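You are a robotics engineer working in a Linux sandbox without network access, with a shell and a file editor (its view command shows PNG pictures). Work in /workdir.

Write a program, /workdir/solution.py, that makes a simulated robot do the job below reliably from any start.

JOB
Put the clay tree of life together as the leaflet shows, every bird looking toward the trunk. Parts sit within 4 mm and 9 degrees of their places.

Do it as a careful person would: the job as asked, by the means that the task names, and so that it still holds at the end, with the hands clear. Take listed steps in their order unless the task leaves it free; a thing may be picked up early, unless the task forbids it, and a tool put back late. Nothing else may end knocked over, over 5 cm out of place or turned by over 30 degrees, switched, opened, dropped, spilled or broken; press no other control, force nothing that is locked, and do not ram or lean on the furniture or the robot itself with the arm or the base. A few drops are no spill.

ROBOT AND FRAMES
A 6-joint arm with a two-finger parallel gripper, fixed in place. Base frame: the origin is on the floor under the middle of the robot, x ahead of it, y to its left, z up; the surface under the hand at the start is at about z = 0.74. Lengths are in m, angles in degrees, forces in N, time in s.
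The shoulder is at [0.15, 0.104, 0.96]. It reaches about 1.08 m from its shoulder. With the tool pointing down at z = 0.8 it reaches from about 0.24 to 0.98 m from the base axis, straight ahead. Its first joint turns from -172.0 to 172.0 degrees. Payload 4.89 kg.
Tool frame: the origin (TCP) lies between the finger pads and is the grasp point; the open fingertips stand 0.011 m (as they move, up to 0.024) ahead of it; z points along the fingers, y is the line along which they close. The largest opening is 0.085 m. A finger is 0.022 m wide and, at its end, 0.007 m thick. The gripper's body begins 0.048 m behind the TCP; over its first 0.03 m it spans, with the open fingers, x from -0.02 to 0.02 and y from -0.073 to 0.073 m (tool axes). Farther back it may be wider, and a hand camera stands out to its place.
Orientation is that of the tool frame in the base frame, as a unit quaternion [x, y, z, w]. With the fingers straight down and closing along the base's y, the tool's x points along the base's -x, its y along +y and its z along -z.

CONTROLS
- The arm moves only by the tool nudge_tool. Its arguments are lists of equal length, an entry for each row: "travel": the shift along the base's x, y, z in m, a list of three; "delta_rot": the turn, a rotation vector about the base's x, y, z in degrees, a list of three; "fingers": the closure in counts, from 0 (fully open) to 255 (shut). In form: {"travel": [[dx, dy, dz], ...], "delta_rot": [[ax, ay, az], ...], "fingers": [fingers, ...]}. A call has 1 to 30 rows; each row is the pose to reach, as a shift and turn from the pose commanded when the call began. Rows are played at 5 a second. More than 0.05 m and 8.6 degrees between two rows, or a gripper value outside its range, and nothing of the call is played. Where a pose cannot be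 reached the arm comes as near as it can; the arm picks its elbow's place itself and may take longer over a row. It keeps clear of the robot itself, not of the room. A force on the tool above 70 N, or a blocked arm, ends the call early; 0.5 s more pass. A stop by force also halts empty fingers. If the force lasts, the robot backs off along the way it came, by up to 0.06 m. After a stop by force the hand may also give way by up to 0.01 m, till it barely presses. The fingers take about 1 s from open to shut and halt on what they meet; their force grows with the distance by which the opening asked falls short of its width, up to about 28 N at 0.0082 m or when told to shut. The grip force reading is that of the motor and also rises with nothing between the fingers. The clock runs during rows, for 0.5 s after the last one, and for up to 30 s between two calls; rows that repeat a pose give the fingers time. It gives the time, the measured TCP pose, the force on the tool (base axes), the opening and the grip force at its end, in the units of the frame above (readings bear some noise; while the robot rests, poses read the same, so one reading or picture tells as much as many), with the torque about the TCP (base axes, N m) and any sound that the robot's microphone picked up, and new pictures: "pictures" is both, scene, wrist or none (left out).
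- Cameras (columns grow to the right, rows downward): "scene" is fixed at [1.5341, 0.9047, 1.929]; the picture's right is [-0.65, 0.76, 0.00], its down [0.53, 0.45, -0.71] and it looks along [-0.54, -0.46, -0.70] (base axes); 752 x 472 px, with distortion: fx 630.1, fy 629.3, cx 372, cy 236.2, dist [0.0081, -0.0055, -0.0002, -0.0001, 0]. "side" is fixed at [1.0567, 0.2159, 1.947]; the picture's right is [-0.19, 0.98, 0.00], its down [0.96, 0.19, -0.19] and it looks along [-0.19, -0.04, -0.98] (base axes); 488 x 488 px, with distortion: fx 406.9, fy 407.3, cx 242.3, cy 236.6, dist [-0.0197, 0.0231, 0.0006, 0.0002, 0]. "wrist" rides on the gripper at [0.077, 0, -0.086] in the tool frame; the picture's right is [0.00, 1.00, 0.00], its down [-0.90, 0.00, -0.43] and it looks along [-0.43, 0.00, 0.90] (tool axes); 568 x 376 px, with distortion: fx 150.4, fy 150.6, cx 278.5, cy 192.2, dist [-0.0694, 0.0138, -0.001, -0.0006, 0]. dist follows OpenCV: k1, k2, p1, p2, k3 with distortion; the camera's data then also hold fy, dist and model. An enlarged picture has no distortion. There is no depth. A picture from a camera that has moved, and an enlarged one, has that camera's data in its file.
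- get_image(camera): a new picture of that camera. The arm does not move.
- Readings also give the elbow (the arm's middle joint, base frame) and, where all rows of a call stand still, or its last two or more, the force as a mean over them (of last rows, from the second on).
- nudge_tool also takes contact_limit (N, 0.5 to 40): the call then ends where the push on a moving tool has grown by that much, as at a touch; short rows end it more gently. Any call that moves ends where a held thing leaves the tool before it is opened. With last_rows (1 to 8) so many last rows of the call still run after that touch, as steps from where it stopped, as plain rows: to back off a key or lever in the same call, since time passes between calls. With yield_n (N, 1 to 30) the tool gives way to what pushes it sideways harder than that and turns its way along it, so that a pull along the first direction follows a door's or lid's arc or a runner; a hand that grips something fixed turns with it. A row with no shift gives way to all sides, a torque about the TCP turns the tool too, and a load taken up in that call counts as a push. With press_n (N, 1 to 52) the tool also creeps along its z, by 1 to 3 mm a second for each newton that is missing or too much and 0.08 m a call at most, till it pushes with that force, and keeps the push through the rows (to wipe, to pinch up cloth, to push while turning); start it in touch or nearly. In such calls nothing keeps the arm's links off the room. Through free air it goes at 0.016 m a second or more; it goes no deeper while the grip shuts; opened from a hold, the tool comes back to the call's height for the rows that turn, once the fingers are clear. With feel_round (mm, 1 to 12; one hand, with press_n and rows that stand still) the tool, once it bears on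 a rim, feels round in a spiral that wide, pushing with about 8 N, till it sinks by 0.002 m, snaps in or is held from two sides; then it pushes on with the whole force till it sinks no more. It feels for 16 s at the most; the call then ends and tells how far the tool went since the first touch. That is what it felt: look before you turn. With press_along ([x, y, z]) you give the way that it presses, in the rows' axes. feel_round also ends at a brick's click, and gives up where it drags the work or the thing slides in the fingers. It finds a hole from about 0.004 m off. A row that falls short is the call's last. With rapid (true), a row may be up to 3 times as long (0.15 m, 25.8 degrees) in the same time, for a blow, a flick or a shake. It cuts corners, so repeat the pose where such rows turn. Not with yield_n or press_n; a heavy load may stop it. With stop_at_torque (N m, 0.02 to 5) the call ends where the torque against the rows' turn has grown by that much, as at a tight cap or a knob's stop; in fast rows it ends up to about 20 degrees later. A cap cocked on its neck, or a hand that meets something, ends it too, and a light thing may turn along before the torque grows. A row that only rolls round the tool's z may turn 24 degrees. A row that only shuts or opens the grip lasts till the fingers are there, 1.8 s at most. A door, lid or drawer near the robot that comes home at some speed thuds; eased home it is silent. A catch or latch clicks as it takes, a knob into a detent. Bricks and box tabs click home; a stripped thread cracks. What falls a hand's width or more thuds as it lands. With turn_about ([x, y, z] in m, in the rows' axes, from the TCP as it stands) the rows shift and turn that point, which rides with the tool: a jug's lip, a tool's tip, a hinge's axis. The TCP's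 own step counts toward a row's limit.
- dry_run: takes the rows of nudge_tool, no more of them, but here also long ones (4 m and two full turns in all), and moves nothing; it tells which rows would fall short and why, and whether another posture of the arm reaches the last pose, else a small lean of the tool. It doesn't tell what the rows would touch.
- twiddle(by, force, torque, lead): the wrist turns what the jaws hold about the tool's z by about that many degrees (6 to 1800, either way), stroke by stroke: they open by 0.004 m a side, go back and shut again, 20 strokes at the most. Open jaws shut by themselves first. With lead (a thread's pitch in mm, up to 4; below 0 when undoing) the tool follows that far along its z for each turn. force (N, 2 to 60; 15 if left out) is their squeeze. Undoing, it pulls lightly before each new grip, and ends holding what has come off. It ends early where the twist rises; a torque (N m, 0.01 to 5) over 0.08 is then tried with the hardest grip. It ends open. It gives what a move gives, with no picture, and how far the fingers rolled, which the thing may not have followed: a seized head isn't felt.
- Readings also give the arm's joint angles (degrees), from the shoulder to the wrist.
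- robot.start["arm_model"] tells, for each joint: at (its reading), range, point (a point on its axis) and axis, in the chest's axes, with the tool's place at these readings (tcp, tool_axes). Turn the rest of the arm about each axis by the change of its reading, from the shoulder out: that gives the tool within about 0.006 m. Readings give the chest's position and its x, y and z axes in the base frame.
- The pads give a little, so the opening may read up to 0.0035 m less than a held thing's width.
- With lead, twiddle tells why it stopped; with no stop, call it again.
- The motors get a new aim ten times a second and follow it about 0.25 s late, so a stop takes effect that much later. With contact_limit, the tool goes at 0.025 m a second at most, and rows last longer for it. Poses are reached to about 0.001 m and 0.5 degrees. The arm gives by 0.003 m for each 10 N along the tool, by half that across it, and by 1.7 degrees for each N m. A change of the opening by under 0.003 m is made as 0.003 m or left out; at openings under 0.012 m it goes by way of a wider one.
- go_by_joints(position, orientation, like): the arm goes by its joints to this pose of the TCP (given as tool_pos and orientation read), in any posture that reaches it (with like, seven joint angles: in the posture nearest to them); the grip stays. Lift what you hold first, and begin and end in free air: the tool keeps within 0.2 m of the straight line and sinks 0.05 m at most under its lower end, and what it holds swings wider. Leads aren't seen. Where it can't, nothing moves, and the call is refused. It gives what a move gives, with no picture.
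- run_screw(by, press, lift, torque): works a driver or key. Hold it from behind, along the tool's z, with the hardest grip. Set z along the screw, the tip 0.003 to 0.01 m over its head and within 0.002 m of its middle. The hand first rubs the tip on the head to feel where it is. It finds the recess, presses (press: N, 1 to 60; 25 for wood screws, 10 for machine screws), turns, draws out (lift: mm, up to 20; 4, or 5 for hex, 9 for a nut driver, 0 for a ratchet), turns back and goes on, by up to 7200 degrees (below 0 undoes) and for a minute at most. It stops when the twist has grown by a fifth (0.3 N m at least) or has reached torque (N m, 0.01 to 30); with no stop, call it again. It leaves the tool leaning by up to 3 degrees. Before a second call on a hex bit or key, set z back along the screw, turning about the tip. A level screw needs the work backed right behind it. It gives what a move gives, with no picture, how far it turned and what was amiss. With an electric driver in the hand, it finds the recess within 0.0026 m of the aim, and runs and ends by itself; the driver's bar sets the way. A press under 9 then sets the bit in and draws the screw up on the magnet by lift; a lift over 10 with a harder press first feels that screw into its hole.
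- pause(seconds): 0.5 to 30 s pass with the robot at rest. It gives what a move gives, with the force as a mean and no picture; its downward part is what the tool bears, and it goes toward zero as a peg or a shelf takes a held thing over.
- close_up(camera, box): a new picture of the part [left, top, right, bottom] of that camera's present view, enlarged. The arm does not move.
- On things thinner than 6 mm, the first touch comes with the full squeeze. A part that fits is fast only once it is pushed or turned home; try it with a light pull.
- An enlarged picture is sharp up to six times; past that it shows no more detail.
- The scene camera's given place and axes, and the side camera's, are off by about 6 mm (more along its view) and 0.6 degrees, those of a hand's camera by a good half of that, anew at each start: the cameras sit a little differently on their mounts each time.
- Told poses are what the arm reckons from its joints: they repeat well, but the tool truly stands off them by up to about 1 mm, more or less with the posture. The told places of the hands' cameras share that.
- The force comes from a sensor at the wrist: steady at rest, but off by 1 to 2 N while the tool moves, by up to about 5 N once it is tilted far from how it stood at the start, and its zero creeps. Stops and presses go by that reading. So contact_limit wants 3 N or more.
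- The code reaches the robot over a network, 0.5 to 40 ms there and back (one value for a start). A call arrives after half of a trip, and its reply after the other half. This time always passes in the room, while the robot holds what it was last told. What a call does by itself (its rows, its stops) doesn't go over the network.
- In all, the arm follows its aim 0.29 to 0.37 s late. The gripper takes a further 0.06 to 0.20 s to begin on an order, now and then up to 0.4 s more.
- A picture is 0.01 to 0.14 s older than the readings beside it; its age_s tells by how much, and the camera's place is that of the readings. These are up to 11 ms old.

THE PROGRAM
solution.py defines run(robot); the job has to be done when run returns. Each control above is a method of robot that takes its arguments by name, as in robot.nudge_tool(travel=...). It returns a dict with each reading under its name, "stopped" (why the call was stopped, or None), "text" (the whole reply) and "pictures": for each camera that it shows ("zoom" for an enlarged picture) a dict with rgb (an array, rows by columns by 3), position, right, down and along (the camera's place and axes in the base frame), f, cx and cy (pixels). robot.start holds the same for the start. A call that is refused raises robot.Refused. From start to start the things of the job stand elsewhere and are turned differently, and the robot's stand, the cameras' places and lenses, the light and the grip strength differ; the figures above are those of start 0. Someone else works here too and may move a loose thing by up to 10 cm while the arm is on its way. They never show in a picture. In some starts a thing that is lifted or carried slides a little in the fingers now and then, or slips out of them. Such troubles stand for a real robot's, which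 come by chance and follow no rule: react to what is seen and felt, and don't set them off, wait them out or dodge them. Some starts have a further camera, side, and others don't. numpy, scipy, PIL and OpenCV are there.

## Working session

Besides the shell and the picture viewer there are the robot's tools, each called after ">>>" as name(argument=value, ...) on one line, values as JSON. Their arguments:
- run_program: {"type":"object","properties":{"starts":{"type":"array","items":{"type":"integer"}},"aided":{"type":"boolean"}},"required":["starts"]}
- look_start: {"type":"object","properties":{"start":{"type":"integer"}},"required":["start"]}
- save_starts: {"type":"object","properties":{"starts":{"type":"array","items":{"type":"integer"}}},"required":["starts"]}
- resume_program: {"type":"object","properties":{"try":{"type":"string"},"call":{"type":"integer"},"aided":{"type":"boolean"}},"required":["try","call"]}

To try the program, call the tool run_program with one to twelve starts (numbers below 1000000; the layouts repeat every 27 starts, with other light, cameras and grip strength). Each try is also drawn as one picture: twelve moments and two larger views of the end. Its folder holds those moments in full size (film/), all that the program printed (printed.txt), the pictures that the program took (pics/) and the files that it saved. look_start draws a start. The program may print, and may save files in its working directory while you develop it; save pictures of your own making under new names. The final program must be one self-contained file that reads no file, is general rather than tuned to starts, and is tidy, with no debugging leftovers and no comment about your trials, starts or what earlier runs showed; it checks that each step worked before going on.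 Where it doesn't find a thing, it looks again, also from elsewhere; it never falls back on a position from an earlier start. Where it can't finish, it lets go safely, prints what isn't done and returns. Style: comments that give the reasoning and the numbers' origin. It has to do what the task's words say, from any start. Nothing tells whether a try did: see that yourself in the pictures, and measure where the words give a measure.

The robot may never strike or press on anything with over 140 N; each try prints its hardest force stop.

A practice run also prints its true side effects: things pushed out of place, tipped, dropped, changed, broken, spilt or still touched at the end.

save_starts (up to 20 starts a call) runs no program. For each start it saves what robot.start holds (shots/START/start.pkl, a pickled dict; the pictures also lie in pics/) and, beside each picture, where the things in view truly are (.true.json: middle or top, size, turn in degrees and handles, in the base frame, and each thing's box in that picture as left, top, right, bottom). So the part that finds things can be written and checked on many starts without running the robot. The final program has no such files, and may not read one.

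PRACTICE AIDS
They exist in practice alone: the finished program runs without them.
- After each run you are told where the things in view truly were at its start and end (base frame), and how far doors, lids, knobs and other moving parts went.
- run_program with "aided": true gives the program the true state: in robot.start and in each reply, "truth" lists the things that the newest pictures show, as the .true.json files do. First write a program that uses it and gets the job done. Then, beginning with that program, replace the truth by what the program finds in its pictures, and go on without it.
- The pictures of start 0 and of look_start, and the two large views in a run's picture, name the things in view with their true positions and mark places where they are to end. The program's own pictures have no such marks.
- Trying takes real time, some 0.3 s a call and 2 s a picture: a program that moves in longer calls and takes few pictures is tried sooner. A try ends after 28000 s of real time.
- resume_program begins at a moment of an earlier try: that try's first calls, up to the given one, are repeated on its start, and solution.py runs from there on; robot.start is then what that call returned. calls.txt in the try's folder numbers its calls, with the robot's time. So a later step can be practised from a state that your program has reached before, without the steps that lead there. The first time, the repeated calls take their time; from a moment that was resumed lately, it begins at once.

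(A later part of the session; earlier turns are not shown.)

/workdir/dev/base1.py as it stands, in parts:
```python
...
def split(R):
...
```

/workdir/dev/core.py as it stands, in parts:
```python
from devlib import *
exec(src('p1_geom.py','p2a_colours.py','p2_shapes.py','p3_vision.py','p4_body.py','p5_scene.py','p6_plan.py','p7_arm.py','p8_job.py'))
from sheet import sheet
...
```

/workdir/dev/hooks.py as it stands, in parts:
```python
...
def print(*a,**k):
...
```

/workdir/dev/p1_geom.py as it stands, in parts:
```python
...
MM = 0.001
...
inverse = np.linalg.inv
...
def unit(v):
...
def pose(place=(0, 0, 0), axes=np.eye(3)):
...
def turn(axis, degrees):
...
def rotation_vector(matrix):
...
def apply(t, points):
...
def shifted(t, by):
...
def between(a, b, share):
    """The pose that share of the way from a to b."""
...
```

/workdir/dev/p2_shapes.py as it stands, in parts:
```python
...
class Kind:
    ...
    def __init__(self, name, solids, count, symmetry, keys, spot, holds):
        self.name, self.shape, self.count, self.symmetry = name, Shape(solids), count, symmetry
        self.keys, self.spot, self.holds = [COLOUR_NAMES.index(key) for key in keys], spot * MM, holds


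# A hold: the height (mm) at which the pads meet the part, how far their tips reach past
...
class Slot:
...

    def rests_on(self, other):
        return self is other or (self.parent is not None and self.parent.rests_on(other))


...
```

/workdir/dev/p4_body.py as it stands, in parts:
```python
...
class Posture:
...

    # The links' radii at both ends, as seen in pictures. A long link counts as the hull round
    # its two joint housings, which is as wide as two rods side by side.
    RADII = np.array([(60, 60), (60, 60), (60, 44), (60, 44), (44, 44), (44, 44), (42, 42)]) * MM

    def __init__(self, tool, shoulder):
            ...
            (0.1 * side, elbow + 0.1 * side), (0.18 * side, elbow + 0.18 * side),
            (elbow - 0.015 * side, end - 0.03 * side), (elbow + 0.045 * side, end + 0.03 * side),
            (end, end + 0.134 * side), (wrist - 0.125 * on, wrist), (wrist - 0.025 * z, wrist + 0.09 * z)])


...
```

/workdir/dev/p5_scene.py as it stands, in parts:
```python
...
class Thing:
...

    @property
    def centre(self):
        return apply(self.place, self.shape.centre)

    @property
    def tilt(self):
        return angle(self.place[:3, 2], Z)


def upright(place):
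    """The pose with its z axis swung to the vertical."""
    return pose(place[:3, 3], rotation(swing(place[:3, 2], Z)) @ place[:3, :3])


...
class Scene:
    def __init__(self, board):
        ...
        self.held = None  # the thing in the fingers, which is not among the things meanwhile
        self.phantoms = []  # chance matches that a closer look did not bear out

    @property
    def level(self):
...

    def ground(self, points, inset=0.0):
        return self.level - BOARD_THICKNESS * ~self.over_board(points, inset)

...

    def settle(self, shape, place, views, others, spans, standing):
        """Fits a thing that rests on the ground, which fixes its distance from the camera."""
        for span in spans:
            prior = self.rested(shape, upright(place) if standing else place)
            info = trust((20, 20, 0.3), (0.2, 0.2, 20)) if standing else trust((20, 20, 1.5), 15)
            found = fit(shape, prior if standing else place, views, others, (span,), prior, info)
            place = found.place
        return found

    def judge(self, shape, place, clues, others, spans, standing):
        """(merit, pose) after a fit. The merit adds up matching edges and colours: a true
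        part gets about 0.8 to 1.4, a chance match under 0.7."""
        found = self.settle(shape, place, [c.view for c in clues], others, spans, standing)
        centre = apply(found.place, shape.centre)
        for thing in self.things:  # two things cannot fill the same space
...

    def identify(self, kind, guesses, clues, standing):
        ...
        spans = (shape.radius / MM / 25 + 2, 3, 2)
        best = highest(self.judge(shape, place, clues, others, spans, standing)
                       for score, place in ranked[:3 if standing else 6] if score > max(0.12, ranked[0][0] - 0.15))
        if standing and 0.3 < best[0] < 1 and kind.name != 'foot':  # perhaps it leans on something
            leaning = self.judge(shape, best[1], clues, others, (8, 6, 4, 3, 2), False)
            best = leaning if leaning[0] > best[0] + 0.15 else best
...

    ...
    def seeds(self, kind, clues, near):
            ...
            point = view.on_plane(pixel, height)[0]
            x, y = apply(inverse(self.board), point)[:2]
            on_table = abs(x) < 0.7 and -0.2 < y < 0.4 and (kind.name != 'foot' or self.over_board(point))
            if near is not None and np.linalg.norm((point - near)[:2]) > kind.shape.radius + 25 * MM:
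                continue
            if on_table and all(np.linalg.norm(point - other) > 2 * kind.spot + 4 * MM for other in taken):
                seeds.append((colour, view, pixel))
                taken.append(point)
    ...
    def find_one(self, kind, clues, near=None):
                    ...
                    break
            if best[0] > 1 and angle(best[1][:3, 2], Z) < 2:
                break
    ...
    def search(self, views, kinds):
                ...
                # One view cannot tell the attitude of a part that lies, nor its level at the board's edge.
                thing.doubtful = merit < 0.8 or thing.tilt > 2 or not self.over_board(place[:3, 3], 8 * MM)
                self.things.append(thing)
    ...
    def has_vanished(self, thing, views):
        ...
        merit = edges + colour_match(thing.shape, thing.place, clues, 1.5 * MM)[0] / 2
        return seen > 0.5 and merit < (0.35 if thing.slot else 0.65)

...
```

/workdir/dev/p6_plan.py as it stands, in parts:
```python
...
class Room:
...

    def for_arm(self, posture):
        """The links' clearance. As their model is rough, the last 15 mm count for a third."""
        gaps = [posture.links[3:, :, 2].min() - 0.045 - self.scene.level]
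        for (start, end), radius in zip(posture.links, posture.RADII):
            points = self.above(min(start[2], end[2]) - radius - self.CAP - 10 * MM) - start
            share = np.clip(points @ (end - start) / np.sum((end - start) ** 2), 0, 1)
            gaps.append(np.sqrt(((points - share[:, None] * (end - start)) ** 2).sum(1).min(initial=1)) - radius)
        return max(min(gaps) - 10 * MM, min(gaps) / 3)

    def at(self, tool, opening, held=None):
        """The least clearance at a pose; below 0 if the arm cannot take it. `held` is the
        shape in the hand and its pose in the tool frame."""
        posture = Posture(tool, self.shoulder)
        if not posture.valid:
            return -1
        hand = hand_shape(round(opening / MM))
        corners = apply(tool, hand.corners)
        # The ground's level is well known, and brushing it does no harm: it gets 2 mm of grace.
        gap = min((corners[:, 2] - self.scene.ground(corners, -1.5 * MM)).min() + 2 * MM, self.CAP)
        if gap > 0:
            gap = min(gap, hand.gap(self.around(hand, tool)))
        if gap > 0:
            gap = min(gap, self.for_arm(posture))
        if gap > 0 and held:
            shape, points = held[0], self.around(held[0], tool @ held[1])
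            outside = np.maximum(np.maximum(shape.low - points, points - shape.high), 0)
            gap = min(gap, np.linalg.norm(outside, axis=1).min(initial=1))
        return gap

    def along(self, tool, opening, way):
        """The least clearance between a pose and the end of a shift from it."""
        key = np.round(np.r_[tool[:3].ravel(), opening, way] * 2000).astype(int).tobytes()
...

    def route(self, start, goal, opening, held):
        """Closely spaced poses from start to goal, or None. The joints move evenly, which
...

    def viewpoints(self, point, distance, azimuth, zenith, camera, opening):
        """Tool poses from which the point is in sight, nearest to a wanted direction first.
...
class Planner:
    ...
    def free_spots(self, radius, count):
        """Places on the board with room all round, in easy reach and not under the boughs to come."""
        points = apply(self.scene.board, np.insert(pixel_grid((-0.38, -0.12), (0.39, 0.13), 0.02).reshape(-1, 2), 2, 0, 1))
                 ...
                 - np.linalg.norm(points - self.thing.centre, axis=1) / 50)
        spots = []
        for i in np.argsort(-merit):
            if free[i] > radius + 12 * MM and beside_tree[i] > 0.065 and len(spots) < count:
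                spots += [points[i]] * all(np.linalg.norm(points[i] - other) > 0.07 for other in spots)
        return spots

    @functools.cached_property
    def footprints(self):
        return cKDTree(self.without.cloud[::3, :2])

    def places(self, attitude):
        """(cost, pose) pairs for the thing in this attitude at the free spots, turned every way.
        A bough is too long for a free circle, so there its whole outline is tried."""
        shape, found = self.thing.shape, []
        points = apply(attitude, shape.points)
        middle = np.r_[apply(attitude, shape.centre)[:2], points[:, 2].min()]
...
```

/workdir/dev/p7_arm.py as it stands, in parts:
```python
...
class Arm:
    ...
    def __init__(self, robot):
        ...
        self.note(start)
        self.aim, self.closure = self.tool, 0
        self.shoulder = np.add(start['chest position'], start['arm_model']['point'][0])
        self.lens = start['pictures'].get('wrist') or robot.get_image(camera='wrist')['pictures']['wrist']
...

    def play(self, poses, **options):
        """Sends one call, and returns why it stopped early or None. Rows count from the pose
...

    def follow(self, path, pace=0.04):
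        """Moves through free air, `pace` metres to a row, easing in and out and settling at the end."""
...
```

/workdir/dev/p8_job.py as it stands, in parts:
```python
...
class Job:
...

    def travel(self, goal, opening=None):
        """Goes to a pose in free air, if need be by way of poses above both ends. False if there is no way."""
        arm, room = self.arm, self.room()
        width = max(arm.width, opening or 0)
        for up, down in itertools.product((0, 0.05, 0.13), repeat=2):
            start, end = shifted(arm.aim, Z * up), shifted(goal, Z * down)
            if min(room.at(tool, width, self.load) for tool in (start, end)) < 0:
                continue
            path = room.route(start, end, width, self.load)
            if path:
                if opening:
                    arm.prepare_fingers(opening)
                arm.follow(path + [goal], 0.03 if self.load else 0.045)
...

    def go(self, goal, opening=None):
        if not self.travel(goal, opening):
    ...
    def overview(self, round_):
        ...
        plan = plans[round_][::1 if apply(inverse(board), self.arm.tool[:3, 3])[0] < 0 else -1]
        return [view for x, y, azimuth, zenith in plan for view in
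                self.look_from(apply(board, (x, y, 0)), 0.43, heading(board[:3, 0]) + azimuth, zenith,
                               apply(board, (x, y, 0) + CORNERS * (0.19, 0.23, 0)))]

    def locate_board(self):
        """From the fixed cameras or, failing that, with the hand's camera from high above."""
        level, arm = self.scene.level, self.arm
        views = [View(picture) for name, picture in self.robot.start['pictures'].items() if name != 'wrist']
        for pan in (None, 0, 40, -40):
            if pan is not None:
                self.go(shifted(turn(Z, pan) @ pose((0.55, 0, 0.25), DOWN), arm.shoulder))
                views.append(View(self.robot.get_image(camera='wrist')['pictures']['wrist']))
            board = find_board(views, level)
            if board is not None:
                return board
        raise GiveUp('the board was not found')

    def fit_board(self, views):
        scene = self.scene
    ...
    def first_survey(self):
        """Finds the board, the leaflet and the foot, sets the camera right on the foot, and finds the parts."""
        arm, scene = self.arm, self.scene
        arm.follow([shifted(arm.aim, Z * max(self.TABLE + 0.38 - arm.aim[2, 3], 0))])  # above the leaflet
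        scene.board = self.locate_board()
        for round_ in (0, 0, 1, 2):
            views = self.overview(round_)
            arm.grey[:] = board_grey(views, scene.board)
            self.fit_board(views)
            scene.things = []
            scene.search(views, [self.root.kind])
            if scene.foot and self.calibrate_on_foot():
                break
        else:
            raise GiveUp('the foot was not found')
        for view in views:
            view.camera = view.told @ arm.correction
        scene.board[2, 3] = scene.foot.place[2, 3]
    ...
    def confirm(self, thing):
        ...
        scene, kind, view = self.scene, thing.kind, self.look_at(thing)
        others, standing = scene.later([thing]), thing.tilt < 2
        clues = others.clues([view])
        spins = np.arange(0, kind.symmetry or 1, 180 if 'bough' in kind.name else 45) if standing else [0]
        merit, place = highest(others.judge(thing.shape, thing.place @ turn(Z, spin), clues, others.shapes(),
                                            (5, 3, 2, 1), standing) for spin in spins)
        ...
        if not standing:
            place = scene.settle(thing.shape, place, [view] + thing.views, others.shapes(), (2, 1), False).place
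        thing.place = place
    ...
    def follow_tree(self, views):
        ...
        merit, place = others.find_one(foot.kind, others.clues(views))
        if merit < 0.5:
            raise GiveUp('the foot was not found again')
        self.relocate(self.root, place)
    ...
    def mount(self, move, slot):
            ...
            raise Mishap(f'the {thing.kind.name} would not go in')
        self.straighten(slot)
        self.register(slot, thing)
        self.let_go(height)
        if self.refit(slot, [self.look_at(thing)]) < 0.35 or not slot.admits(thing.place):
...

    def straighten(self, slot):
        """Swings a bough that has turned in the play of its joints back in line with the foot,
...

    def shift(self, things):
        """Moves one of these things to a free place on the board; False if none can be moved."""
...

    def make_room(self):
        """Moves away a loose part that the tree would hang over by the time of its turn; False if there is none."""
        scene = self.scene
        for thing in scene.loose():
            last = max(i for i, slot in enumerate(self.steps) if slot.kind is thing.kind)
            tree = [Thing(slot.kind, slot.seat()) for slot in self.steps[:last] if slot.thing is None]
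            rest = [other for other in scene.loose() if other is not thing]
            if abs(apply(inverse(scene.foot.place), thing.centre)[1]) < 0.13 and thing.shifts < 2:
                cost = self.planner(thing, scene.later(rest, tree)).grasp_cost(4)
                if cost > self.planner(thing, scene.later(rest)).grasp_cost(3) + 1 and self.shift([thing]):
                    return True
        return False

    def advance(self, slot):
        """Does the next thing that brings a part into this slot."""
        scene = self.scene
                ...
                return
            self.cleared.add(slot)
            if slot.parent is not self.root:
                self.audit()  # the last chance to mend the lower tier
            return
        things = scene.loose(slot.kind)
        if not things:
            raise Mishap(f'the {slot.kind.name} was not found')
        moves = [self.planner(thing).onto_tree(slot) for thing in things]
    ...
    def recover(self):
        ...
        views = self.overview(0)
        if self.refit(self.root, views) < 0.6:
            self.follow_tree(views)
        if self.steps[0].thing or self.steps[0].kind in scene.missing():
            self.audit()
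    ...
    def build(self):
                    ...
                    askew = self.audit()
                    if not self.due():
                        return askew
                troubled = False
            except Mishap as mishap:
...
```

```bash
cd /workdir/dev; cat > ed.py <<'E'
def sub(path,*pairs):
    s=open(path).read()
    for a,b in zip(pairs[::2],pairs[1::2]):
        assert s.count(a)==1,(path,s.count(a),a[:70])
        s=s.replace(a,b)
    open(path,'w').write(s)
def cut(path,start,end,new):
    s=open(path).read(); assert s.count(start)==1,(path,start); a=s.index(start); b=s.index(end,a+1) if end else len(s)
    open(path,'w').write(s[:a]+new+s[b:])
E
python - <<'E'
from ed import *
sub('p4_body.py','''    # The links' radii at both ends, as seen in pictures. A long link counts as the hull round
    # its two joint housings, which is as wide as two rods side by side.
    RADII = np.array([(60, 60), (60, 60), (60, 44), (60, 44), (44, 44), (44, 44), (42, 42)]) * MM
''','''    # The links' radii at both ends, as seen in pictures. The upper arm counts as the hull
    # round its two joint housings, which is as wide as two rods side by side.
    RADII = np.array([(61, 61), (61, 61), (60, 60), (52, 42), (44, 44), (44, 44), (42, 42)]) * MM
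''','''            (elbow - 0.015 * side, end - 0.03 * side), (elbow + 0.045 * side, end + 0.03 * side),
            (end, end + 0.134 * side), (wrist - 0.125 * on, wrist), (wrist - 0.025 * z, wrist + 0.09 * z)])''',
'''            (elbow, elbow + 0.1 * side), (elbow + 0.007 * side, end + 0.007 * side),
            (end - 0.03 * side, end + 0.134 * side), (wrist - 0.125 * on, wrist),
            (wrist - 0.025 * z, wrist + 0.09 * z)])''')

# ---- scene
sub('p5_scene.py','''        return angle(self.place[:3, 2], Z)

''','''        return angle(self.place[:3, 2], Z)

    @property
    def stands(self):
        return self.tilt < 2 + 2 * self.kind.lean

''',
'''    def settle(self, shape, place, views, others, spans, standing):
        """Fits a thing that rests on the ground, which fixes its distance from the camera."""
        for span in spans:
            prior = self.rested(shape, upright(place) if standing else place)
            info = trust((20, 20, 0.3), (0.2, 0.2, 20)) if standing else trust((20, 20, 1.5), 15)
            found = fit(shape, prior if standing else place, views, others, (span,), prior, info)
            place = found.place
        return found

    def judge(self, shape, place, clues, others, spans, standing):''',
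'''    def settle(self, kind, place, views, others, spans, standing):
        """Fits a part that rests on the ground, which fixes its distance from the camera."""
        info = trust((20, 20, 0.3), (kind.lean, kind.lean, 20)) if standing else trust((20, 20, 1.5), 15)
        for span in spans:
            prior = self.rested(kind.shape, upright(place) if standing else place)
            start = pose(prior[:3, 3], place[:3, :3]) if standing else place
            found = fit(kind.shape, start, views, others, (span,), prior, info)
            place = found.place
        return found

    def judge(self, kind, place, clues, others, spans, standing):''',
'''        found = self.settle(shape, place, [c.view for c in clues], others, spans, standing)
''','''        shape, found = kind.shape, self.settle(kind, place, [c.view for c in clues], others, spans, standing)
''',
"highest(self.judge(shape, place, clues, others, spans, standing)","highest(self.judge(kind, place, clues, others, spans, standing)",
"self.judge(shape, best[1],","self.judge(kind, best[1],",
'''            x, y = apply(inverse(self.board), point)[:2]
            on_table = abs(x) < 0.7 and -0.2 < y < 0.4 and (kind.name != 'foot' or self.over_board(point))
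            if near is not None and np.linalg.norm((point - near)[:2]) > kind.shape.radius + 25 * MM:
                continue
            if on_table and all(np.linalg.norm(point - other) > 2 * kind.spot + 4 * MM for other in taken):
''','''            if not (self.over_board(point) if kind.name == 'foot' else self.on_table(point)):
                continue
            if near is not None and np.linalg.norm((point - near)[:2]) > kind.shape.radius + 25 * MM:
                continue
            if all(np.linalg.norm(point - other) > 2 * kind.spot + 4 * MM for other in taken):
''',
'''    def ground(self, points, inset=0.0):''','''    def on_table(self, point):
        """Whether a point is over the table round the board, and not behind the leaflet."""
        (x, y, _), (along, behind, _) = (apply(inverse(place), point) for place in (self.board, self.leaflet))
        return abs(x) < 0.7 and -0.2 < y < 0.4 and not (abs(along) < 0.23 and behind > 0.01)

    def ground(self, points, inset=0.0):''',
"if best[0] > 1 and angle(best[1][:3, 2], Z) < 2:","if best[0] > 1 and Thing(kind, best[1]).stands:",
"merit < 0.8 or thing.tilt > 2 or","merit < 0.8 or not thing.stands or",
"merit < (0.35 if thing.slot else 0.65)","merit < (0.35 if thing.slot else 0.45)")
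sub('p2_shapes.py','''        self.keys, self.spot, self.holds = [COLOUR_NAMES.index(key) for key in keys], spot * MM, holds
''','''        self.keys, self.spot, self.holds = [COLOUR_NAMES.index(key) for key in keys], spot * MM, holds
        self.lean = 2 if name == 'candle' else 0.2  # degrees; a candle has play in its holder
''',
'''    def rests_on(self, other):''','''    @property
    def bough(self):
        return self if 'bough' in self.kind.name else self.parent.bough

    def rests_on(self, other):''')
open('p5_scene.py','a').write('')

# ---- plan
cut('p6_plan.py','    def for_arm(self, posture):','    def along(self','''    def for_arm(self, posture):
        """The links' clearance. As their model is rough, the last 15 mm count for a third."""
        gaps = [posture.links[4:, :, 2].min() - 0.045 - self.scene.level]
        for (start, end), radii in zip(posture.links, posture.RADII + self.scene.caution):
            points = self.above(min(start[2], end[2]) - radii[0] - self.CAP - 10 * MM) - start
            share = np.clip(points @ (end - start) / np.sum((end - start) ** 2), 0, 1)
            distances = np.sqrt(((points - share[:, None] * (end - start)) ** 2).sum(1))
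            gaps.append((distances - np.interp(share, (0, 1), radii)).min(initial=1))
        return max(min(gaps) - 10 * MM, min(gaps) / 3)

    def clearance(self, tool, opening, held=None):
        """The least clearance at a pose. `held` is the shape in the hand and its pose in the tool frame."""
        hand = hand_shape(round(opening / MM))
        corners = apply(tool, hand.corners)
        # The ground's level is well known, and brushing it does no harm: it gets 2 mm of grace.
        gap = min((corners[:, 2] - self.scene.ground(corners, -3 * MM)).min() + 2 * MM, self.CAP)
        if gap > 0:
            gap = min(gap, hand.gap(self.around(hand, tool)))
        if gap > 0:
            gap = min(gap, self.for_arm(Posture(tool, self.shoulder)))
        if gap > 0 and held:
            shape, points = held[0], self.around(held[0], tool @ held[1])
            outside = np.maximum(np.maximum(shape.low - points, points - shape.high), 0)
            gap = min(gap, np.linalg.norm(outside, axis=1).min(initial=1))
        return gap

    def at(self, tool, opening, held=None):
        """The clearance at a pose to work in: below 0 if the arm cannot take it with ease."""
        return self.clearance(tool, opening, held) if Posture(tool, self.shoulder).valid else -1

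''')
cut('p6_plan.py','    def route(self','    def viewpoints(','''    def arches(self, start, goal, opening, held):
        """Free paths of closely spaced poses from start to goal, the lowest first. The joints move
        evenly, which keeps them in range, while the path is raised: by lifting the shoulder,
        which suits a stretched arm, or straight up, which suits a folded one."""
        first, last = (Posture(tool, self.shoulder).angles for tool in (start, goal))
        ends = [0.7 * self.clearance(tool, opening, held) - 0.5 * MM for tool in (start, goal)]
        floor = min([self.lowest(tool, opening, held) for tool in (start, goal)] + [LIFT]) - 6 * MM
        share = np.linspace(0, 1, 121)[:, None]
        level, arch = first + (last - first) * share ** 2 * (3 - 2 * share), np.sin(np.pi * share)
        for degrees, metres in ((0, 0), (2, 0), (5, 0), (9, 0), (0, 0.08), (14, 0), (0, 0.14), (20, 0),
                                (0, 0.2), (28, 0), (0, 0.28), (38, 0), (50, 0)):
            path = [shifted(tool_at(angles, self.shoulder), rise)
                    for angles, rise in zip(level - arch * (0, degrees, 0, 0, 0, 0), arch * Z * metres)]
            if metres and not all(Posture(tool, self.shoulder).valid for tool in path[10:-10:10]):
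                continue
            gone = np.cumsum([0] + [np.dot(apart(a, b), (1, 2 * MM)) for a, b in zip(path, path[1:])])
            # Near its ends a path may be as tight as they are.
            need = np.minimum(np.minimum(ends[0] + 0.15 * gone, ends[1] + 0.15 * (gone[-1] - gone)), 20 * MM)
            checks = np.unique(gone // (15 * MM), return_index=True)[1][1:]
            if all(self.lowest(path[i], opening, held) > floor
                   and self.clearance(path[i], opening, held) > max(need[i], 0) for i in checks[np.argsort(checks % 7)]):
                yield path

    def routes(self, start, goal, opening, held):
        """Free paths from start to goal, if need be by way of poses above or behind both ends."""
        def ways(tool):
            yield tool
            least = min(self.clearance(tool, opening, held), SNUG) - 0.1 * MM
            back = unit(Z + unit(self.shoulder - tool[:3, 3]))
            for way in (0.05 * Z, 0.13 * Z, -0.08 * tool[:3, 2], 0.1 * back):
                if (self.at(shifted(tool, way), opening, held) > SNUG and
                        all(self.clearance(shifted(tool, way * k / 5), opening, held) > least for k in range(1, 5))):
                    yield shifted(tool, way)

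        for first in ways(start):
            for last in ways(goal):
                for path in self.arches(first, last, opening, held):
                    yield path + [goal]

''')
sub('p6_plan.py','''        """Places on the board with room all round, in easy reach and not under the boughs to come."""''',
'''        """Places on the board with room all round, in easy reach even when the tree stands complete."""''',
'''        spots = []
        for i in np.argsort(-merit):
            if free[i] > radius + 12 * MM and beside_tree[i] > 0.065 and len(spots) < count:
                spots += [points[i]] * all(np.linalg.norm(points[i] - other) > 0.07 for other in spots)
        return spots
''','''        spots = []
        for i in np.argsort(-merit):
            if (free[i] > radius + 12 * MM and beside_tree[i] > 0.065 and len(spots) < count
                    and all(np.linalg.norm(points[i] - other) > 0.07 for other in spots)
                    and self.in_the_end.for_arm(Posture(pose(points[i] + Z * 0.03, DOWN), self.shoulder)) > SNUG):
                spots.append(points[i])
        return spots

    @functools.cached_property
    def in_the_end(self):
        root = Slot('foot', None, 0, 0, 0)
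        root.thing = self.scene.foot
        tree = [Thing(slot.kind, slot.seat()) for slot in leaflet_steps(root)]
        return Room(self.scene.later(self.scene.things, tree), self.shoulder)
''')
sub('p5_scene.py','''        self.phantoms = []  # chance matches that a closer look did not bear out
''','''        self.phantoms = []  # chance matches that a closer look did not bear out
        self.caution = 0.0  # further room for the arm's links, once one of them has touched something
''')

# ---- arm
cut('p7_arm.py','    def play(self','    def follow(','''    def rows(self, poses):
        """Rows count from the pose last commanded. That is not told, so `aim` tracks it."""
        turns = [np.zeros(3)]
        for place in poses:  # past half a turn, the rotation vector has to go on growing
            short = rotation_vector(place[:3, :3] @ self.aim[:3, :3].T)
            turns.append(min(short, short - 360 * unit(short), key=lambda v: np.linalg.norm(v - turns[-1])))
        return dict(travel=[(place[:3, 3] - self.aim[:3, 3]).tolist() for place in poses],
                    delta_rot=[turned.tolist() for turned in turns[1:]], fingers=[self.closure] * len(poses))

    def can_follow(self, path):
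        """Whether a path is in reach and clear of the robot's own body."""
        some = [path[i] for i in np.unique(np.linspace(0, len(path) - 1, 30).astype(int))]
        try:
            return 'would fall short' not in self.robot.dry_run(**self.rows(some))['text']
        except self.robot.Refused:
            return False

    def play(self, poses, **options):
        """Sends one call, and returns why it stopped early or None."""
        try:
            reply = self.robot.nudge_tool(**self.rows(poses), **options)
        except self.robot.Refused as refusal:
            self.aim = self.tool
            raise Mishap(f'a move was refused: {refusal}')
        self.note(reply)
        distance, turned = apart(poses[-1], self.tool)
        stopped = reply['stopped'] or ('it fell short' if distance > 10 * MM or turned > 4 else None)
        self.aim = self.tool if stopped else between(poses[-1], self.tool, 0.3)  # drawn toward the readings
        if 'leant on' in reply['text'] and not self.has_leant:
            self.has_leant = True
            raise Mishap('the arm touched something')
        return stopped

''')
sub('p7_arm.py','''        self.aim, self.closure = self.tool, 0
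''','''        self.aim, self.closure, self.has_leant = self.tool, 0, False
''')

# ---- job
cut('p8_job.py','    def travel(self','    def go(self','''    def travel(self, goal, opening=None):
        """Goes to a pose through free air. False if there is no way."""
        arm = self.arm
        routes = self.room().routes(arm.aim, goal, max(arm.width, opening or 0), self.load)
        path = next(filter(arm.can_follow, itertools.islice(routes, 12)), None)
        if path:
            if opening:
                arm.prepare_fingers(opening)
            arm.follow(path, 0.03 if self.load else 0.045)
        return bool(path)

''')
sub('p8_job.py','''        return [view for x, y, azimuth, zenith in plan for view in
                self.look_from(apply(board, (x, y, 0)), 0.43, heading(board[:3, 0]) + azimuth, zenith,
                               apply(board, (x, y, 0) + CORNERS * (0.19, 0.23, 0)))]
''','''        views = [view for x, y, azimuth, zenith in plan for view in
                 self.look_from(apply(board, (x, y, 0)), 0.43, heading(board[:3, 0]) + azimuth, zenith,
                                apply(board, (x, y, 0) + CORNERS * (0.19, 0.23, 0)))]
        if not views:
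            raise Mishap('there is no free way for the hand')
        return views
''')
cut('p8_job.py','    def locate_board(self','    def fit_board(','''    def locate_board(self):
        """From a fixed camera or, failing that, with the hand's camera from high above."""
        level, arm, views = self.scene.level, self.arm, []
        merit, board = highest(find_board([View(picture)], level, arm.shoulder)
                               for name, picture in self.robot.start['pictures'].items() if name != 'wrist')
        for pan in (0, 40, -40):
            if merit < 0.9 and self.travel(shifted(turn(Z, pan) @ pose((0.55, 0, 0.25), DOWN), arm.shoulder)):
                views.append(View(self.robot.get_image(camera='wrist')['pictures']['wrist']))
                merit, board = highest([(merit, board), find_board(views, level, arm.shoulder)])
        if merit < 0.5:
            raise GiveUp('the board was not found')
        return board

''')
sub('p8_job.py','''            scene.things = []
            scene.search(views, [self.root.kind])
            if scene.foot and self.calibrate_on_foot():
                break
''','''            scene.things = []
            # The camera is not yet set right, so the foot's edges match only in part.
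            merit, place = scene.find_one(self.root.kind, scene.clues(views))
            if merit > 0.2:
                scene.things = [Thing(self.root.kind, place)]
                if self.calibrate_on_foot():
                    break
''',
"others, standing = scene.later([thing]), thing.tilt < 2","others, standing = scene.later([thing]), thing.stands",
"others.judge(thing.shape, thing.place @ turn(Z, spin)","others.judge(kind, thing.place @ turn(Z, spin)",
"scene.settle(thing.shape, place,","scene.settle(kind, place,",
"        if merit < 0.5:\n            raise GiveUp('the foot was not found again')","        if merit < 0.4:\n            raise Mishap('the foot was not found again')",
'''        self.straighten(slot)
        self.register(slot, thing)
''','''        self.straighten(slot, self.grip)
        self.register(slot, thing)
        if not thing.kind.symmetry:  # a round part takes its seat's axes, to pass them on
            self.grip = self.grip @ inverse(way_round)
''',
'''        if self.refit(self.root, views) < 0.6:
            self.follow_tree(views)
''','''        foot = fit(scene.foot.shape, scene.foot.place, views, scene.shapes(scene.foot),
                   info=trust((1, 1, 0.03), (0.03, 0.03, 2)))
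        distance, turned = apart(foot.place, scene.foot.place)
        if foot.agreement < 0.55 or distance > 1.5 * MM or turned > 1.5:
            self.follow_tree(views)
''',
'''        arm, scene = self.arm, self.scene
        if scene.held:
            arm.move_fingers(0)
''','''        arm, scene = self.arm, self.scene
        if arm.has_leant:
            arm.follow([shifted(arm.aim, Z * 0.03)], 0.012)
            scene.caution, arm.has_leant = scene.caution + 5 * MM, False
        if scene.held:
            arm.move_fingers(0)
''')
cut('p8_job.py','    def straighten(self','    def shift(self','''    def swung_by(self, place):
        """How far (m, degrees) a pose far out on a bough is off the line of the foot's tenon."""
        x, y, _ = apply(inverse(self.scene.foot.place), place[:3, 3])
        return abs(y), np.degrees(np.arctan(y / x))

    def straighten(self, slot, grip):
        """Swings a bough that has turned in the play of its joints back in line with the foot,
        by a part far out on it that the hand holds. One degree is 2.4 mm at the cups."""
        if slot.lever > 0.06:
            distance, twist = self.swung_by(self.arm.tool @ grip)
            back = about(self.scene.foot.place[:3, 3], Z, -twist)
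            if distance > 1.6 * MM and not self.arm.feel(back @ self.arm.aim, 0.8 * MM, 3):
                self.relocate(slot.bough, back @ slot.bough.thing.place)

    def true_up(self):
        """Takes hold of a part again to straighten its bough, the lower one first. False if all are straight."""
        arm = self.arm
        carriers = [slot.parent for slot in self.steps if slot.thing]
        outer = [slot for slot in self.steps if slot.thing and slot.lever > 0.06 and slot not in carriers]
        for slot in sorted(outer, key=lambda slot: -slot.lever):
            thing = slot.thing
            if self.swung_by(slot.seat())[0] < 2.4 * MM or thing.shifts > 5:
                continue
            thing.shifts += 3
            move = self.planner(thing).best([g for g in grasps(thing.kind) if g.for_tree], lambda _: [(0, thing.place)])
            if move:
                self.go(shifted(thing.place @ move.grasp.tool, move.way), move.grasp.opening)
                if self.refit(slot, [self.look_at(thing)]) < 0.35:
                    raise Mishap(f'the {thing.kind.name} is no longer where it was')
                try:
                    self.straighten(slot, self.close_on(move))
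                finally:
                    arm.move_fingers(move.grasp.opening)
                    arm.follow([shifted(arm.aim, move.way)], 0.012)
                return True
        return False

''')
cut('p8_job.py','    def make_room(self','    def advance(self','''    def make_room(self):
        """Moves away a loose part that the tree would keep the arm from by the time of its turn;
        False if there is none."""
        scene = self.scene
        for thing in scene.loose():
            last = max(i for i, slot in enumerate(self.steps) if slot.kind is thing.kind)
            tree = [Thing(slot.kind, slot.seat()) for slot in self.steps[:last] if slot.thing is None]
            rest = [other for other in scene.loose() if other is not thing]
            if thing.shifts < 2 and thing.kind.name != 'candle':
                cost = self.planner(thing, scene.later(rest, tree)).grasp_cost(6)
                if cost > 1.5 and cost > self.planner(thing, scene.later(rest)).grasp_cost(5) + 0.8 and self.shift([thing]):
                    return True
        return False

''')
sub('p8_job.py',''' and thing.kind.name != 'candle':''',''':''',
'''            self.cleared.add(slot)
            if slot.parent is not self.root:
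                self.audit()  # the last chance to mend the lower tier
            return
''','''            if slot.parent is not self.root:
                self.audit()  # the last chance to mend the lower tier
            if not self.true_up():
                self.cleared.add(slot)
            return
''','''                    if not self.due():
                        return askew
''','''                    if not self.due() and not self.true_up():
                        return askew
''')
E
cat > t_plan.py <<'E'
from core import *
SH=np.array([0.06,0,0.96])
D={**pickle.load(open('sa.pkl','rb')),**pickle.load(open('sb.pkl','rb'))}
class FakeArm:
    shoulder=SH; width=0.085; has_leant=False
    aim=pose((0.55,0,1.12),DOWN)
    def can_follow(s,path):
        return all((lambda a:a[1]>-12 and a[2]>6)(Posture(p,SH).angles) for p in path[::4])
    def prepare_fingers(s,o): s.width=o
    def follow(s,path,pace=0): s.aim=s.tool=path[-1]
class Dry(Job):
    def __init__(s,b,lf,th):
        s.arm=FakeArm(); s.scene=Scene(b); s.scene.leaflet=lf; s.scene.things=[Thing(KINDS[k],p) for k,p in th]
        s.root=Slot('foot',None,0,0,0); s.steps=leaflet_steps(s.root); s.register(s.root,s.scene.foot); s.cleared=set(); s.move=s.grip=None; s.t0=time.time()
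    def say(s,tag,m):
        g=m.grasp; dt=time.time()-s.t0; s.t0=time.time()
        if tag!='TREE' or m.cost>1.5 or dt>6: sys.stdout.write(f'  {tag} {m.thing.kind.name} ({s.due().kind.name}) c={m.cost:.1f} az={g.azimuth} p={g.pitch} w={g.width*1000:.0f} m={g.manner} tilt={m.thing.tilt:.0f} {np.round(apply(inverse(s.scene.board),m.thing.centre)[:2],2)}>{np.round(apply(inverse(s.scene.board),m.goal[:3,3])[:2],2)} {dt:.1f}s\n')
    def take(s,m):
        s.go(shifted(m.thing.place@m.grasp.tool,m.way),m.grasp.opening)
        s.scene.things.remove(m.thing); s.scene.held=m.thing; s.grip=inverse(m.grasp.tool); s.move=m; s.arm.width=m.grasp.width; return True
    def drop(s,m,h):
        s.arm.aim=shifted(m.goal@m.grasp.tool,Z*h); s.arm.width=m.grasp.opening; s.scene.held=None; s.scene.things.append(m.thing)
    def set_down(s,m):
        s.go(shifted(m.goal@m.grasp.tool,Z*LIFT)); s.say('BOARD',m); s.drop(m,LIFT); m.thing.place=m.goal
    def mount(s,m,slot):
        h=hover_height(m.thing.kind,m.grasp); tool=m.goal@m.grasp.tool
        if not (m.grasp.pitch>0 and s.travel(shifted(tool,tool[:3,2]*h/tool[2,2]))): s.go(shifted(tool,Z*h))
        s.say('TREE',m); s.drop(m,h); m.thing.place=slot.seat(); s.register(slot,m.thing)
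    def audit(s): return []
    def true_up(s): return False
import core
core.print=lambda *a:None
if __name__=='__main__':
  for k in map(int,sys.argv[1:]):
    print('--- layout',k,flush=True); J=Dry(*D[k])
    try:
        for _ in range(60):
            if J.due(): J.advance(J.due())
    except (GiveUp,Mishap) as e: print('  FAILED',e,J.due().kind.name)
E
python -c "
import pickle
print(sorted({**pickle.load(open('sa.pkl','rb')),**pickle.load(open('sb.pkl','rb'))}))"
export OMP_NUM_THREADS=1 OPENBLAS_NUM_THREADS=1; (timeout 560 python t_plan.py 12 0 2 3 4 5 6 > /tmp/a.txt 2>&1 &) ; timeout 560 python t_plan.py 1 7 8 9 10 11 13 > /tmp/b.txt 2>&1; sleep 5; cat /tmp/a.txt /tmp/b.txt
```

```text
[0, 2, 3, 4, 8, 9, 10, 11, 12, 13]
--- layout 12
--- layout 1
Traceback (most recent call last):
  File "/workdir/dev/t_plan.py", line 35, in <module>
    print('--- layout',k,flush=True); J=Dry(*D[k])
                                             ~^^^
KeyError: 1
```

```bash
cd /workdir/dev; export OMP_NUM_THREADS=1 OPENBLAS_NUM_THREADS=1; cat > mkscenes.py <<'E'
from rv import *
D={**pickle.load(open('sa.pkl','rb')),**pickle.load(open('sb.pkl','rb'))}
for f in sorted(glob.glob('/workdir/runs/0*/views.pkl')):
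    n=int(f.split('start')[1].split('/')[0]); 
    if int(f.split('/')[3][:3])<13: continue
    for v in pickle.load(open(f,'rb'))['views']:
        if len(v['things'])==18 and not v['held'] and sum(t[2] for t in v['things'])==1:
            th=[(k,pose(p[:3,3],Rotation.from_matrix(p[:3,:3]).as_matrix())) for k,p,_ in v['things']]
            th.sort(key=lambda t:t[0]!='foot'); best=(v['board'],v['leaflet'],th); D[n%27]=best
pickle.dump(D,open('scenes.pkl','wb')); print(sorted(D))
E
python mkscenes.py; sed -i "s/^D=.*/D=pickle.load(open('scenes.pkl','rb'))/" t_plan.py; timeout 400 python t_plan.py 1 7 8 9 10 11 13 > /tmp/b.txt 2>&1; cat /tmp/a.txt /tmp/b.txt
```

```text
[0, 1, 2, 3, 4, 5, 7, 8, 9, 10, 11, 12, 13]
--- layout 12
  BOARD orange flower (short trunk) c=2.2 az=345 p=-30 w=18 m=2 tilt=0 [ 0.37 -0.05]>[-0.32  0.04] 17.2s
  BOARD orange flower (short trunk) c=0.4 az=0 p=-10 w=18 m=0 tilt=0 [ 0.28 -0.02]>[-0.38  0.06] 12.7s
  BOARD white bird (short trunk) c=0.4 az=180 p=-10 w=18 m=0 tilt=0 [ 0.13 -0.1 ]>[0.12 0.12] 14.9s
  TREE short trunk (short trunk) c=0.4 az=0 p=-10 w=34 m=0 tilt=0 [ 0.06 -0.14]>[0.   0.04] 12.5s
  TREE cup (cup) c=1.5 az=195 p=20 w=28 m=0 tilt=0 [ 0.3  -0.07]>[-0.13  0.04] 0.6s
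  TREE tall trunk (tall trunk) c=0.9 az=30 p=20 w=34 m=0 tilt=0 [ 0.24 -0.1 ]>[0.   0.04] 18.1s
  FAILED the sun cannot be taken sun
--- layout 0
  BOARD orange flower (short trunk) c=2.4 az=210 p=-30 w=18 m=2 tilt=0 [ 0.34 -0.09]>[-0.38 -0.02] 7.0s
  BOARD white bird (short trunk) c=2.7 az=210 p=-30 w=18 m=2 tilt=0 [ 0.42 -0.01]>[-0.24  0.04] 6.6s
  BOARD orange flower (orange flower) c=1.6 az=195 p=-20 w=18 m=2 tilt=0 [0.37 0.  ]>[-0.32 -0.  ] 1.3s
--- layout 2
  BOARD cup (short trunk) c=1.2 az=270 p=-110 w=28 m=0 tilt=115 [-0.06 -0.2 ]>[-0.29 -0.05] 1.9s
  BOARD cup (cup) c=2.9 az=90 p=70 w=28 m=0 tilt=115 [-0.28 -0.06]>[-0.28 -0.06] 0.8s
  BOARD orange flower (orange flower) c=1.2 az=90 p=-10 w=32 m=1 tilt=0 [ 0.28 -0.13]>[-0.16 -0.1 ] 0.6s
  TREE white bird (white bird) c=1.7 az=180 p=20 w=18 m=0 tilt=0 [0.2  0.01]>[-0.09  0.04] 0.8s
--- layout 3
--- layout 1
--- layout 7
--- layout 8
  BOARD sun (short trunk) c=0.8 az=0 p=-20 w=14 m=0 tilt=0 [ 0.3 -0.1]>[0.14 0.12] 6.4s
  BOARD white bird (short trunk) c=0.4 az=180 p=-10 w=18 m=0 tilt=0 [ 0.11 -0.14]>[-0.28  0.06] 4.2s
  BOARD orange flower (orange flower) c=1.0 az=270 p=-10 w=32 m=1 tilt=0 [ 0.23 -0.12]>[-0.34  0.12] 0.4s
  BOARD white bird (white bird) c=0.7 az=90 p=-90 w=18 m=1 tilt=96 [0.46 0.1 ]>[-0.3   0.03] 3.0s
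  BOARD white bird (white bird) c=4.2 az=270 p=70 w=43 m=1 tilt=96 [-0.28  0.04]>[-0.28  0.04] 2.1s
--- layout 9
  BOARD sun (short trunk) c=0.6 az=270 p=-90 w=32 m=1 tilt=102 [0.49 0.11]>[-0.42 -0.05] 5.2s
  BOARD sun (sun) c=4.2 az=90 p=60 w=64 m=1 tilt=102 [-0.38 -0.04]>[-0.38 -0.04] 7.3s
--- layout 10
  BOARD pink flower (pink flower) c=1.0 az=270 p=10 w=32 m=1 tilt=0 [-0.23  0.18]>[-0.34  0.12] 0.9s
--- layout 11
--- layout 13
  TREE short trunk (short trunk) c=0.0 az=255 p=0 w=34 m=0 tilt=0 [-0.17  0.01]>[-0.    0.04] 7.7s
  BOARD blue bird (blue bird) c=0.8 az=270 p=0 w=43 m=1 tilt=0 [-0.07 -0.18]>[-0.2 -0.1] 0.3s
  TREE tall trunk (tall trunk) c=0.0 az=285 p=0 w=34 m=0 tilt=0 [0.17 0.14]>[-0.    0.04] 8.4s
  TREE short bough (short bough) c=2.6 az=270 p=30 w=18 m=0 tilt=21 [0.44 0.01]>[-0.    0.04] 2.5s
```

```bash
cd /workdir/dev; export OMP_NUM_THREADS=1 OPENBLAS_NUM_THREADS=1; tail -n +19 /tmp/a.txt; cat > t_x.py <<'E'
from t_plan import *
J=Dry(*D[12]); sc=J.scene
t=sc.loose(KINDS['sun'])[0]; print(t.centre,t.tilt,np.round(apply(inverse(sc.board),t.centre),3),np.linalg.norm((t.centre-SH)[:2]),np.round(t.place[:3,:3],2))
print('leaflet',np.round(apply(sc.leaflet,[[-0.21,0.151,0.261],[0.21,0.151,0.261]]),3))
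P=J.planner(t)
from collections import Counter
for side in (False,True):
    c=Counter(); ok=[]
    for g in grasps(t.kind,side):
        tool=t.place@g.tool; p=Posture(tool,SH)
        if not p.valid: c['invalid']+=1; continue
        if g.opening is None: c['self']+=1; continue
        if P.without.for_arm(p)<SNUG: c['arm']+=1; continue
        a=P.access(g)
        if a[1] is None: c['access']+=1; continue
        ok.append((round(g.cost+a[0],1),g.azimuth,g.pitch,round(g.width*1000),np.round(p.angles).tolist()))
    print(side,c,len(ok)); [print('  ',o) for o in sorted(ok)[:6]]
t0=time.time(); print(P.onto_board(),time.time()-t0); print(P.turned_over_board(),time.time()-t0)
E
python t_x.py
```

```text
[0.72731149 0.7691172  0.75224503] 102.03351436761817 [0.504 0.052 0.   ] 1.0182563015499302 [[-1.   -0.01 -0.02]
 [-0.02  0.21  0.98]
 [-0.    0.98 -0.21]]
leaflet [[0.434 0.056 1.005]
 [0.433 0.476 1.005]]
False Counter({'invalid': 2400}) 0
True Counter({'invalid': 3258, 'arm': 328, 'self': 14}) 0
None 0.19077086448669434
None 10.185184955596924
```

```bash
cd /workdir/dev; export OMP_NUM_THREADS=1 OPENBLAS_NUM_THREADS=1; cat /tmp/a.txt | tail -12; cat > t_x.py <<'E'
from t_plan import *
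J=Dry(*D[12]); sc=J.scene
t=sc.loose(KINDS['sun'])[0]
P=J.planner(t); pts=apply(sc.leaflet,LEAFLET.points); out=[]
for g in grasps(t.kind,True):
    tool=t.place@g.tool; p=Posture(tool,SH)
    if not p.valid or g.opening is None: continue
    gaps=[]
    for k,((a,b),r) in enumerate(zip(p.links,p.RADII)):
        q=pts-a; s=np.clip(q@(b-a)/np.sum((b-a)**2),0,1); d=np.linalg.norm(q-s[:,None]*(b-a),axis=1)-r[0]-(r[1]-r[0])*s; gaps.append(round(d.min()*1000))
    hand=hand_shape(round(g.opening/MM)); c=apply(tool,hand.corners)
    out.append((-min(gaps),gaps[:4],g.azimuth,g.pitch,round(g.width*1000),round(g.cost,1),np.round(p.angles).tolist(),round((c[:,2]-sc.ground(c)).min()*1000,1)))
seen=set()
for o in sorted(out):
    if o[2:5] not in seen and o[-1]>-0.5: print(o); seen.add(o[2:5])
E
python t_x.py
```

```text
  BOARD orange flower (short trunk) c=2.4 az=210 p=-30 w=18 m=2 tilt=0 [ 0.34 -0.09]>[-0.38 -0.02] 7.0s
  BOARD white bird (short trunk) c=2.7 az=210 p=-30 w=18 m=2 tilt=0 [ 0.42 -0.01]>[-0.24  0.04] 6.6s
  BOARD orange flower (orange flower) c=1.6 az=195 p=-20 w=18 m=2 tilt=0 [0.37 0.  ]>[-0.32 -0.  ] 1.3s
--- layout 2
  BOARD cup (short trunk) c=1.2 az=270 p=-110 w=28 m=0 tilt=115 [-0.06 -0.2 ]>[-0.29 -0.05] 1.9s
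  BOARD cup (cup) c=2.9 az=90 p=70 w=28 m=0 tilt=115 [-0.28 -0.06]>[-0.28 -0.06] 0.8s
  BOARD orange flower (orange flower) c=1.2 az=90 p=-10 w=32 m=1 tilt=0 [ 0.28 -0.13]>[-0.16 -0.1 ] 0.6s
  TREE white bird (white bird) c=1.7 az=180 p=20 w=18 m=0 tilt=0 [0.2  0.01]>[-0.09  0.04] 0.8s
--- layout 3
  BOARD cup (short trunk) c=0.1 az=0 p=0 w=28 m=0 tilt=0 [-0.   -0.13]>[-0.24 -0.02] 17.4s
  BOARD candle (candle) c=0.8 az=345 p=-20 w=14 m=0 tilt=0 [ 0.05 -0.09]>[-0.12 -0.06] 11.5s
--- layout 4
(2, [66, 106, 28, -2], 75, 130, 32, 2.8, [36.0, 73.0, 39.0, 27.0, 16.0, 122.0], np.float64(0.7))
(2, [66, 106, 28, -2], 255, -130, 32, 2.8, [36.0, 73.0, 39.0, 27.0, 16.0, -58.0], np.float64(0.7))
(5, [56, 92, 22, -5], 75, 140, 32, 2.6, [34.0, 74.0, 43.0, 32.0, 26.0, 122.0], np.float64(1.9))
(5, [56, 92, 22, -5], 255, -140, 32, 2.6, [34.0, 74.0, 43.0, 32.0, 26.0, -58.0], np.float64(1.9))
(12, [32, 68, -1, -12], 90, 140, 32, 3.2, [32.0, 76.0, 34.0, 22.0, 32.0, 127.0], np.float64(4.7))
(12, [32, 68, -1, -12], 270, -140, 32, 3.2, [32.0, 76.0, 34.0, 22.0, 32.0, -53.0], np.float64(4.7))
(12, [85, 127, 43, -12], 60, 130, 32, 2.8, [38.0, 72.0, 46.0, 38.0, 9.0, 116.0], np.float64(1.3))
(12, [85, 127, 43, -12], 240, -130, 32, 2.8, [38.0, 72.0, 46.0, 38.0, 9.0, -64.0], np.float64(1.3))
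(13, [39, 74, 8, -13], 75, 150, 32, 3.5, [32.0, 75.0, 45.0, 37.0, 35.0, 123.0], np.float64(6.9))
(13, [39, 74, 8, -13], 255, -150, 32, 3.5, [32.0, 75.0, 45.0, 37.0, 35.0, -57.0], np.float64(6.9))
(13, [64, 109, 16, -13], 75, 120, 32, 2.5, [38.0, 76.0, 29.0, 22.0, 7.0, 123.0], np.float64(3.4))
(13, [64, 109, 16, -13], 255, -120, 32, 2.5, [38.0, 76.0, 29.0, 22.0, 7.0, -57.0], np.float64(3.4))
(13, [70, 108, 34, -13], 60, 140, 32, 3.2, [35.0, 72.0, 50.0, 42.0, 20.0, 115.0], np.float64(1.0))
(13, [70, 108, 34, -13], 240, -140, 32, 3.2, [35.0, 72.0, 50.0, 42.0, 20.0, -65.0], np.float64(1.0))
(16, [21, 55, -7, -16], 90, 150, 32, 3.5, [30.0, 77.0, 40.0, 28.0, 41.0, 129.0], np.float64(2.6))
(16, [21, 55, -7, -16], 270, -150, 32, 3.5, [30.0, 77.0, 40.0, 28.0, 41.0, -51.0], np.float64(2.6))
(18, [90, 137, 40, -18], 60, 120, 32, 2.1, [41.0, 73.0, 40.0, 33.0, -1.0, 118.0], np.float64(-0.0))
(18, [90, 137, 40, -18], 240, -120, 32, 2.1, [41.0, 73.0, 40.0, 33.0, -1.0, -62.0], np.float64(-0.0))
(19, [45, 82, 13, -19], 60, 150, 32, 3.5, [33.0, 75.0, 50.0, 45.0, 31.0, 115.0], np.float64(0.8))
(19, [45, 82, 13, -19], 240, -150, 32, 3.5, [33.0, 75.0, 50.0, 45.0, 31.0, -65.0], np.float64(0.8))
(26, [91, 142, 34, -26], 60, 110, 32, 2.2, [43.0, 75.0, 34.0, 28.0, -11.0, 121.0], np.float64(0.7))
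(26, [91, 142, 34, -26], 240, -110, 32, 2.2, [43.0, 75.0, 34.0, 28.0, -11.0, -59.0], np.float64(0.7))
(28, [27, 70, -19, -28], 90, 130, 32, 2.8, [34.0, 80.0, 22.0, 16.0, 23.0, 126.0], np.float64(7.2))
(28, [27, 70, -19, -28], 270, -130, 32, 2.8, [34.0, 80.0, 22.0, 16.0, 23.0, -54.0], np.float64(7.2))
(30, [10, 45, -22, -30], 75, 160, 32, 3.8, [30.0, 79.0, 44.0, 43.0, 45.0, 126.0], np.float64(6.8))
(33, [1, 37, -31, -33], 90, 160, 32, 3.8, [29.0, 80.0, 39.0, 37.0, 49.0, 135.0], np.float64(13.6))
(33, [13, 50, -21, -33], 60, 160, 32, 3.8, [30.0, 79.0, 47.0, 50.0, 42.0, 116.0], np.float64(0.7))
(38, [-2, 36, -38, -37], 105, 150, 32, 2.9, [29.0, 81.0, 29.0, 20.0, 46.0, 136.0], np.float64(0.9))
(38, [-2, 36, -38, -37], 285, -150, 32, 2.9, [29.0, 81.0, 29.0, 20.0, 46.0, -44.0], np.float64(0.9))
(48, [-11, 26, -48, -44], 105, 160, 32, 3.8, [28.0, 82.0, 33.0, 31.0, 53.0, 144.0], np.float64(6.9))
(48, [4, 43, -40, -48], 90, 160, 64, 4.2, [31.0, 87.0, 26.0, 38.0, 47.0, 137.0], np.float64(0.7))
(48, [10, 53, -42, -48], 90, 150, 64, 4.1, [33.0, 85.0, 24.0, 30.0, 39.0, 132.0], np.float64(4.6))
(48, [10, 53, -42, -48], 270, -150, 64, 4.1, [33.0, 85.0, 24.0, 30.0, 39.0, -48.0], np.float64(3.1))
(55, [-16, 19, -55, -49], 120, 160, 32, 3.8, [27.0, 86.0, 26.0, 25.0, 58.0, 153.0], np.float64(0.8))
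```

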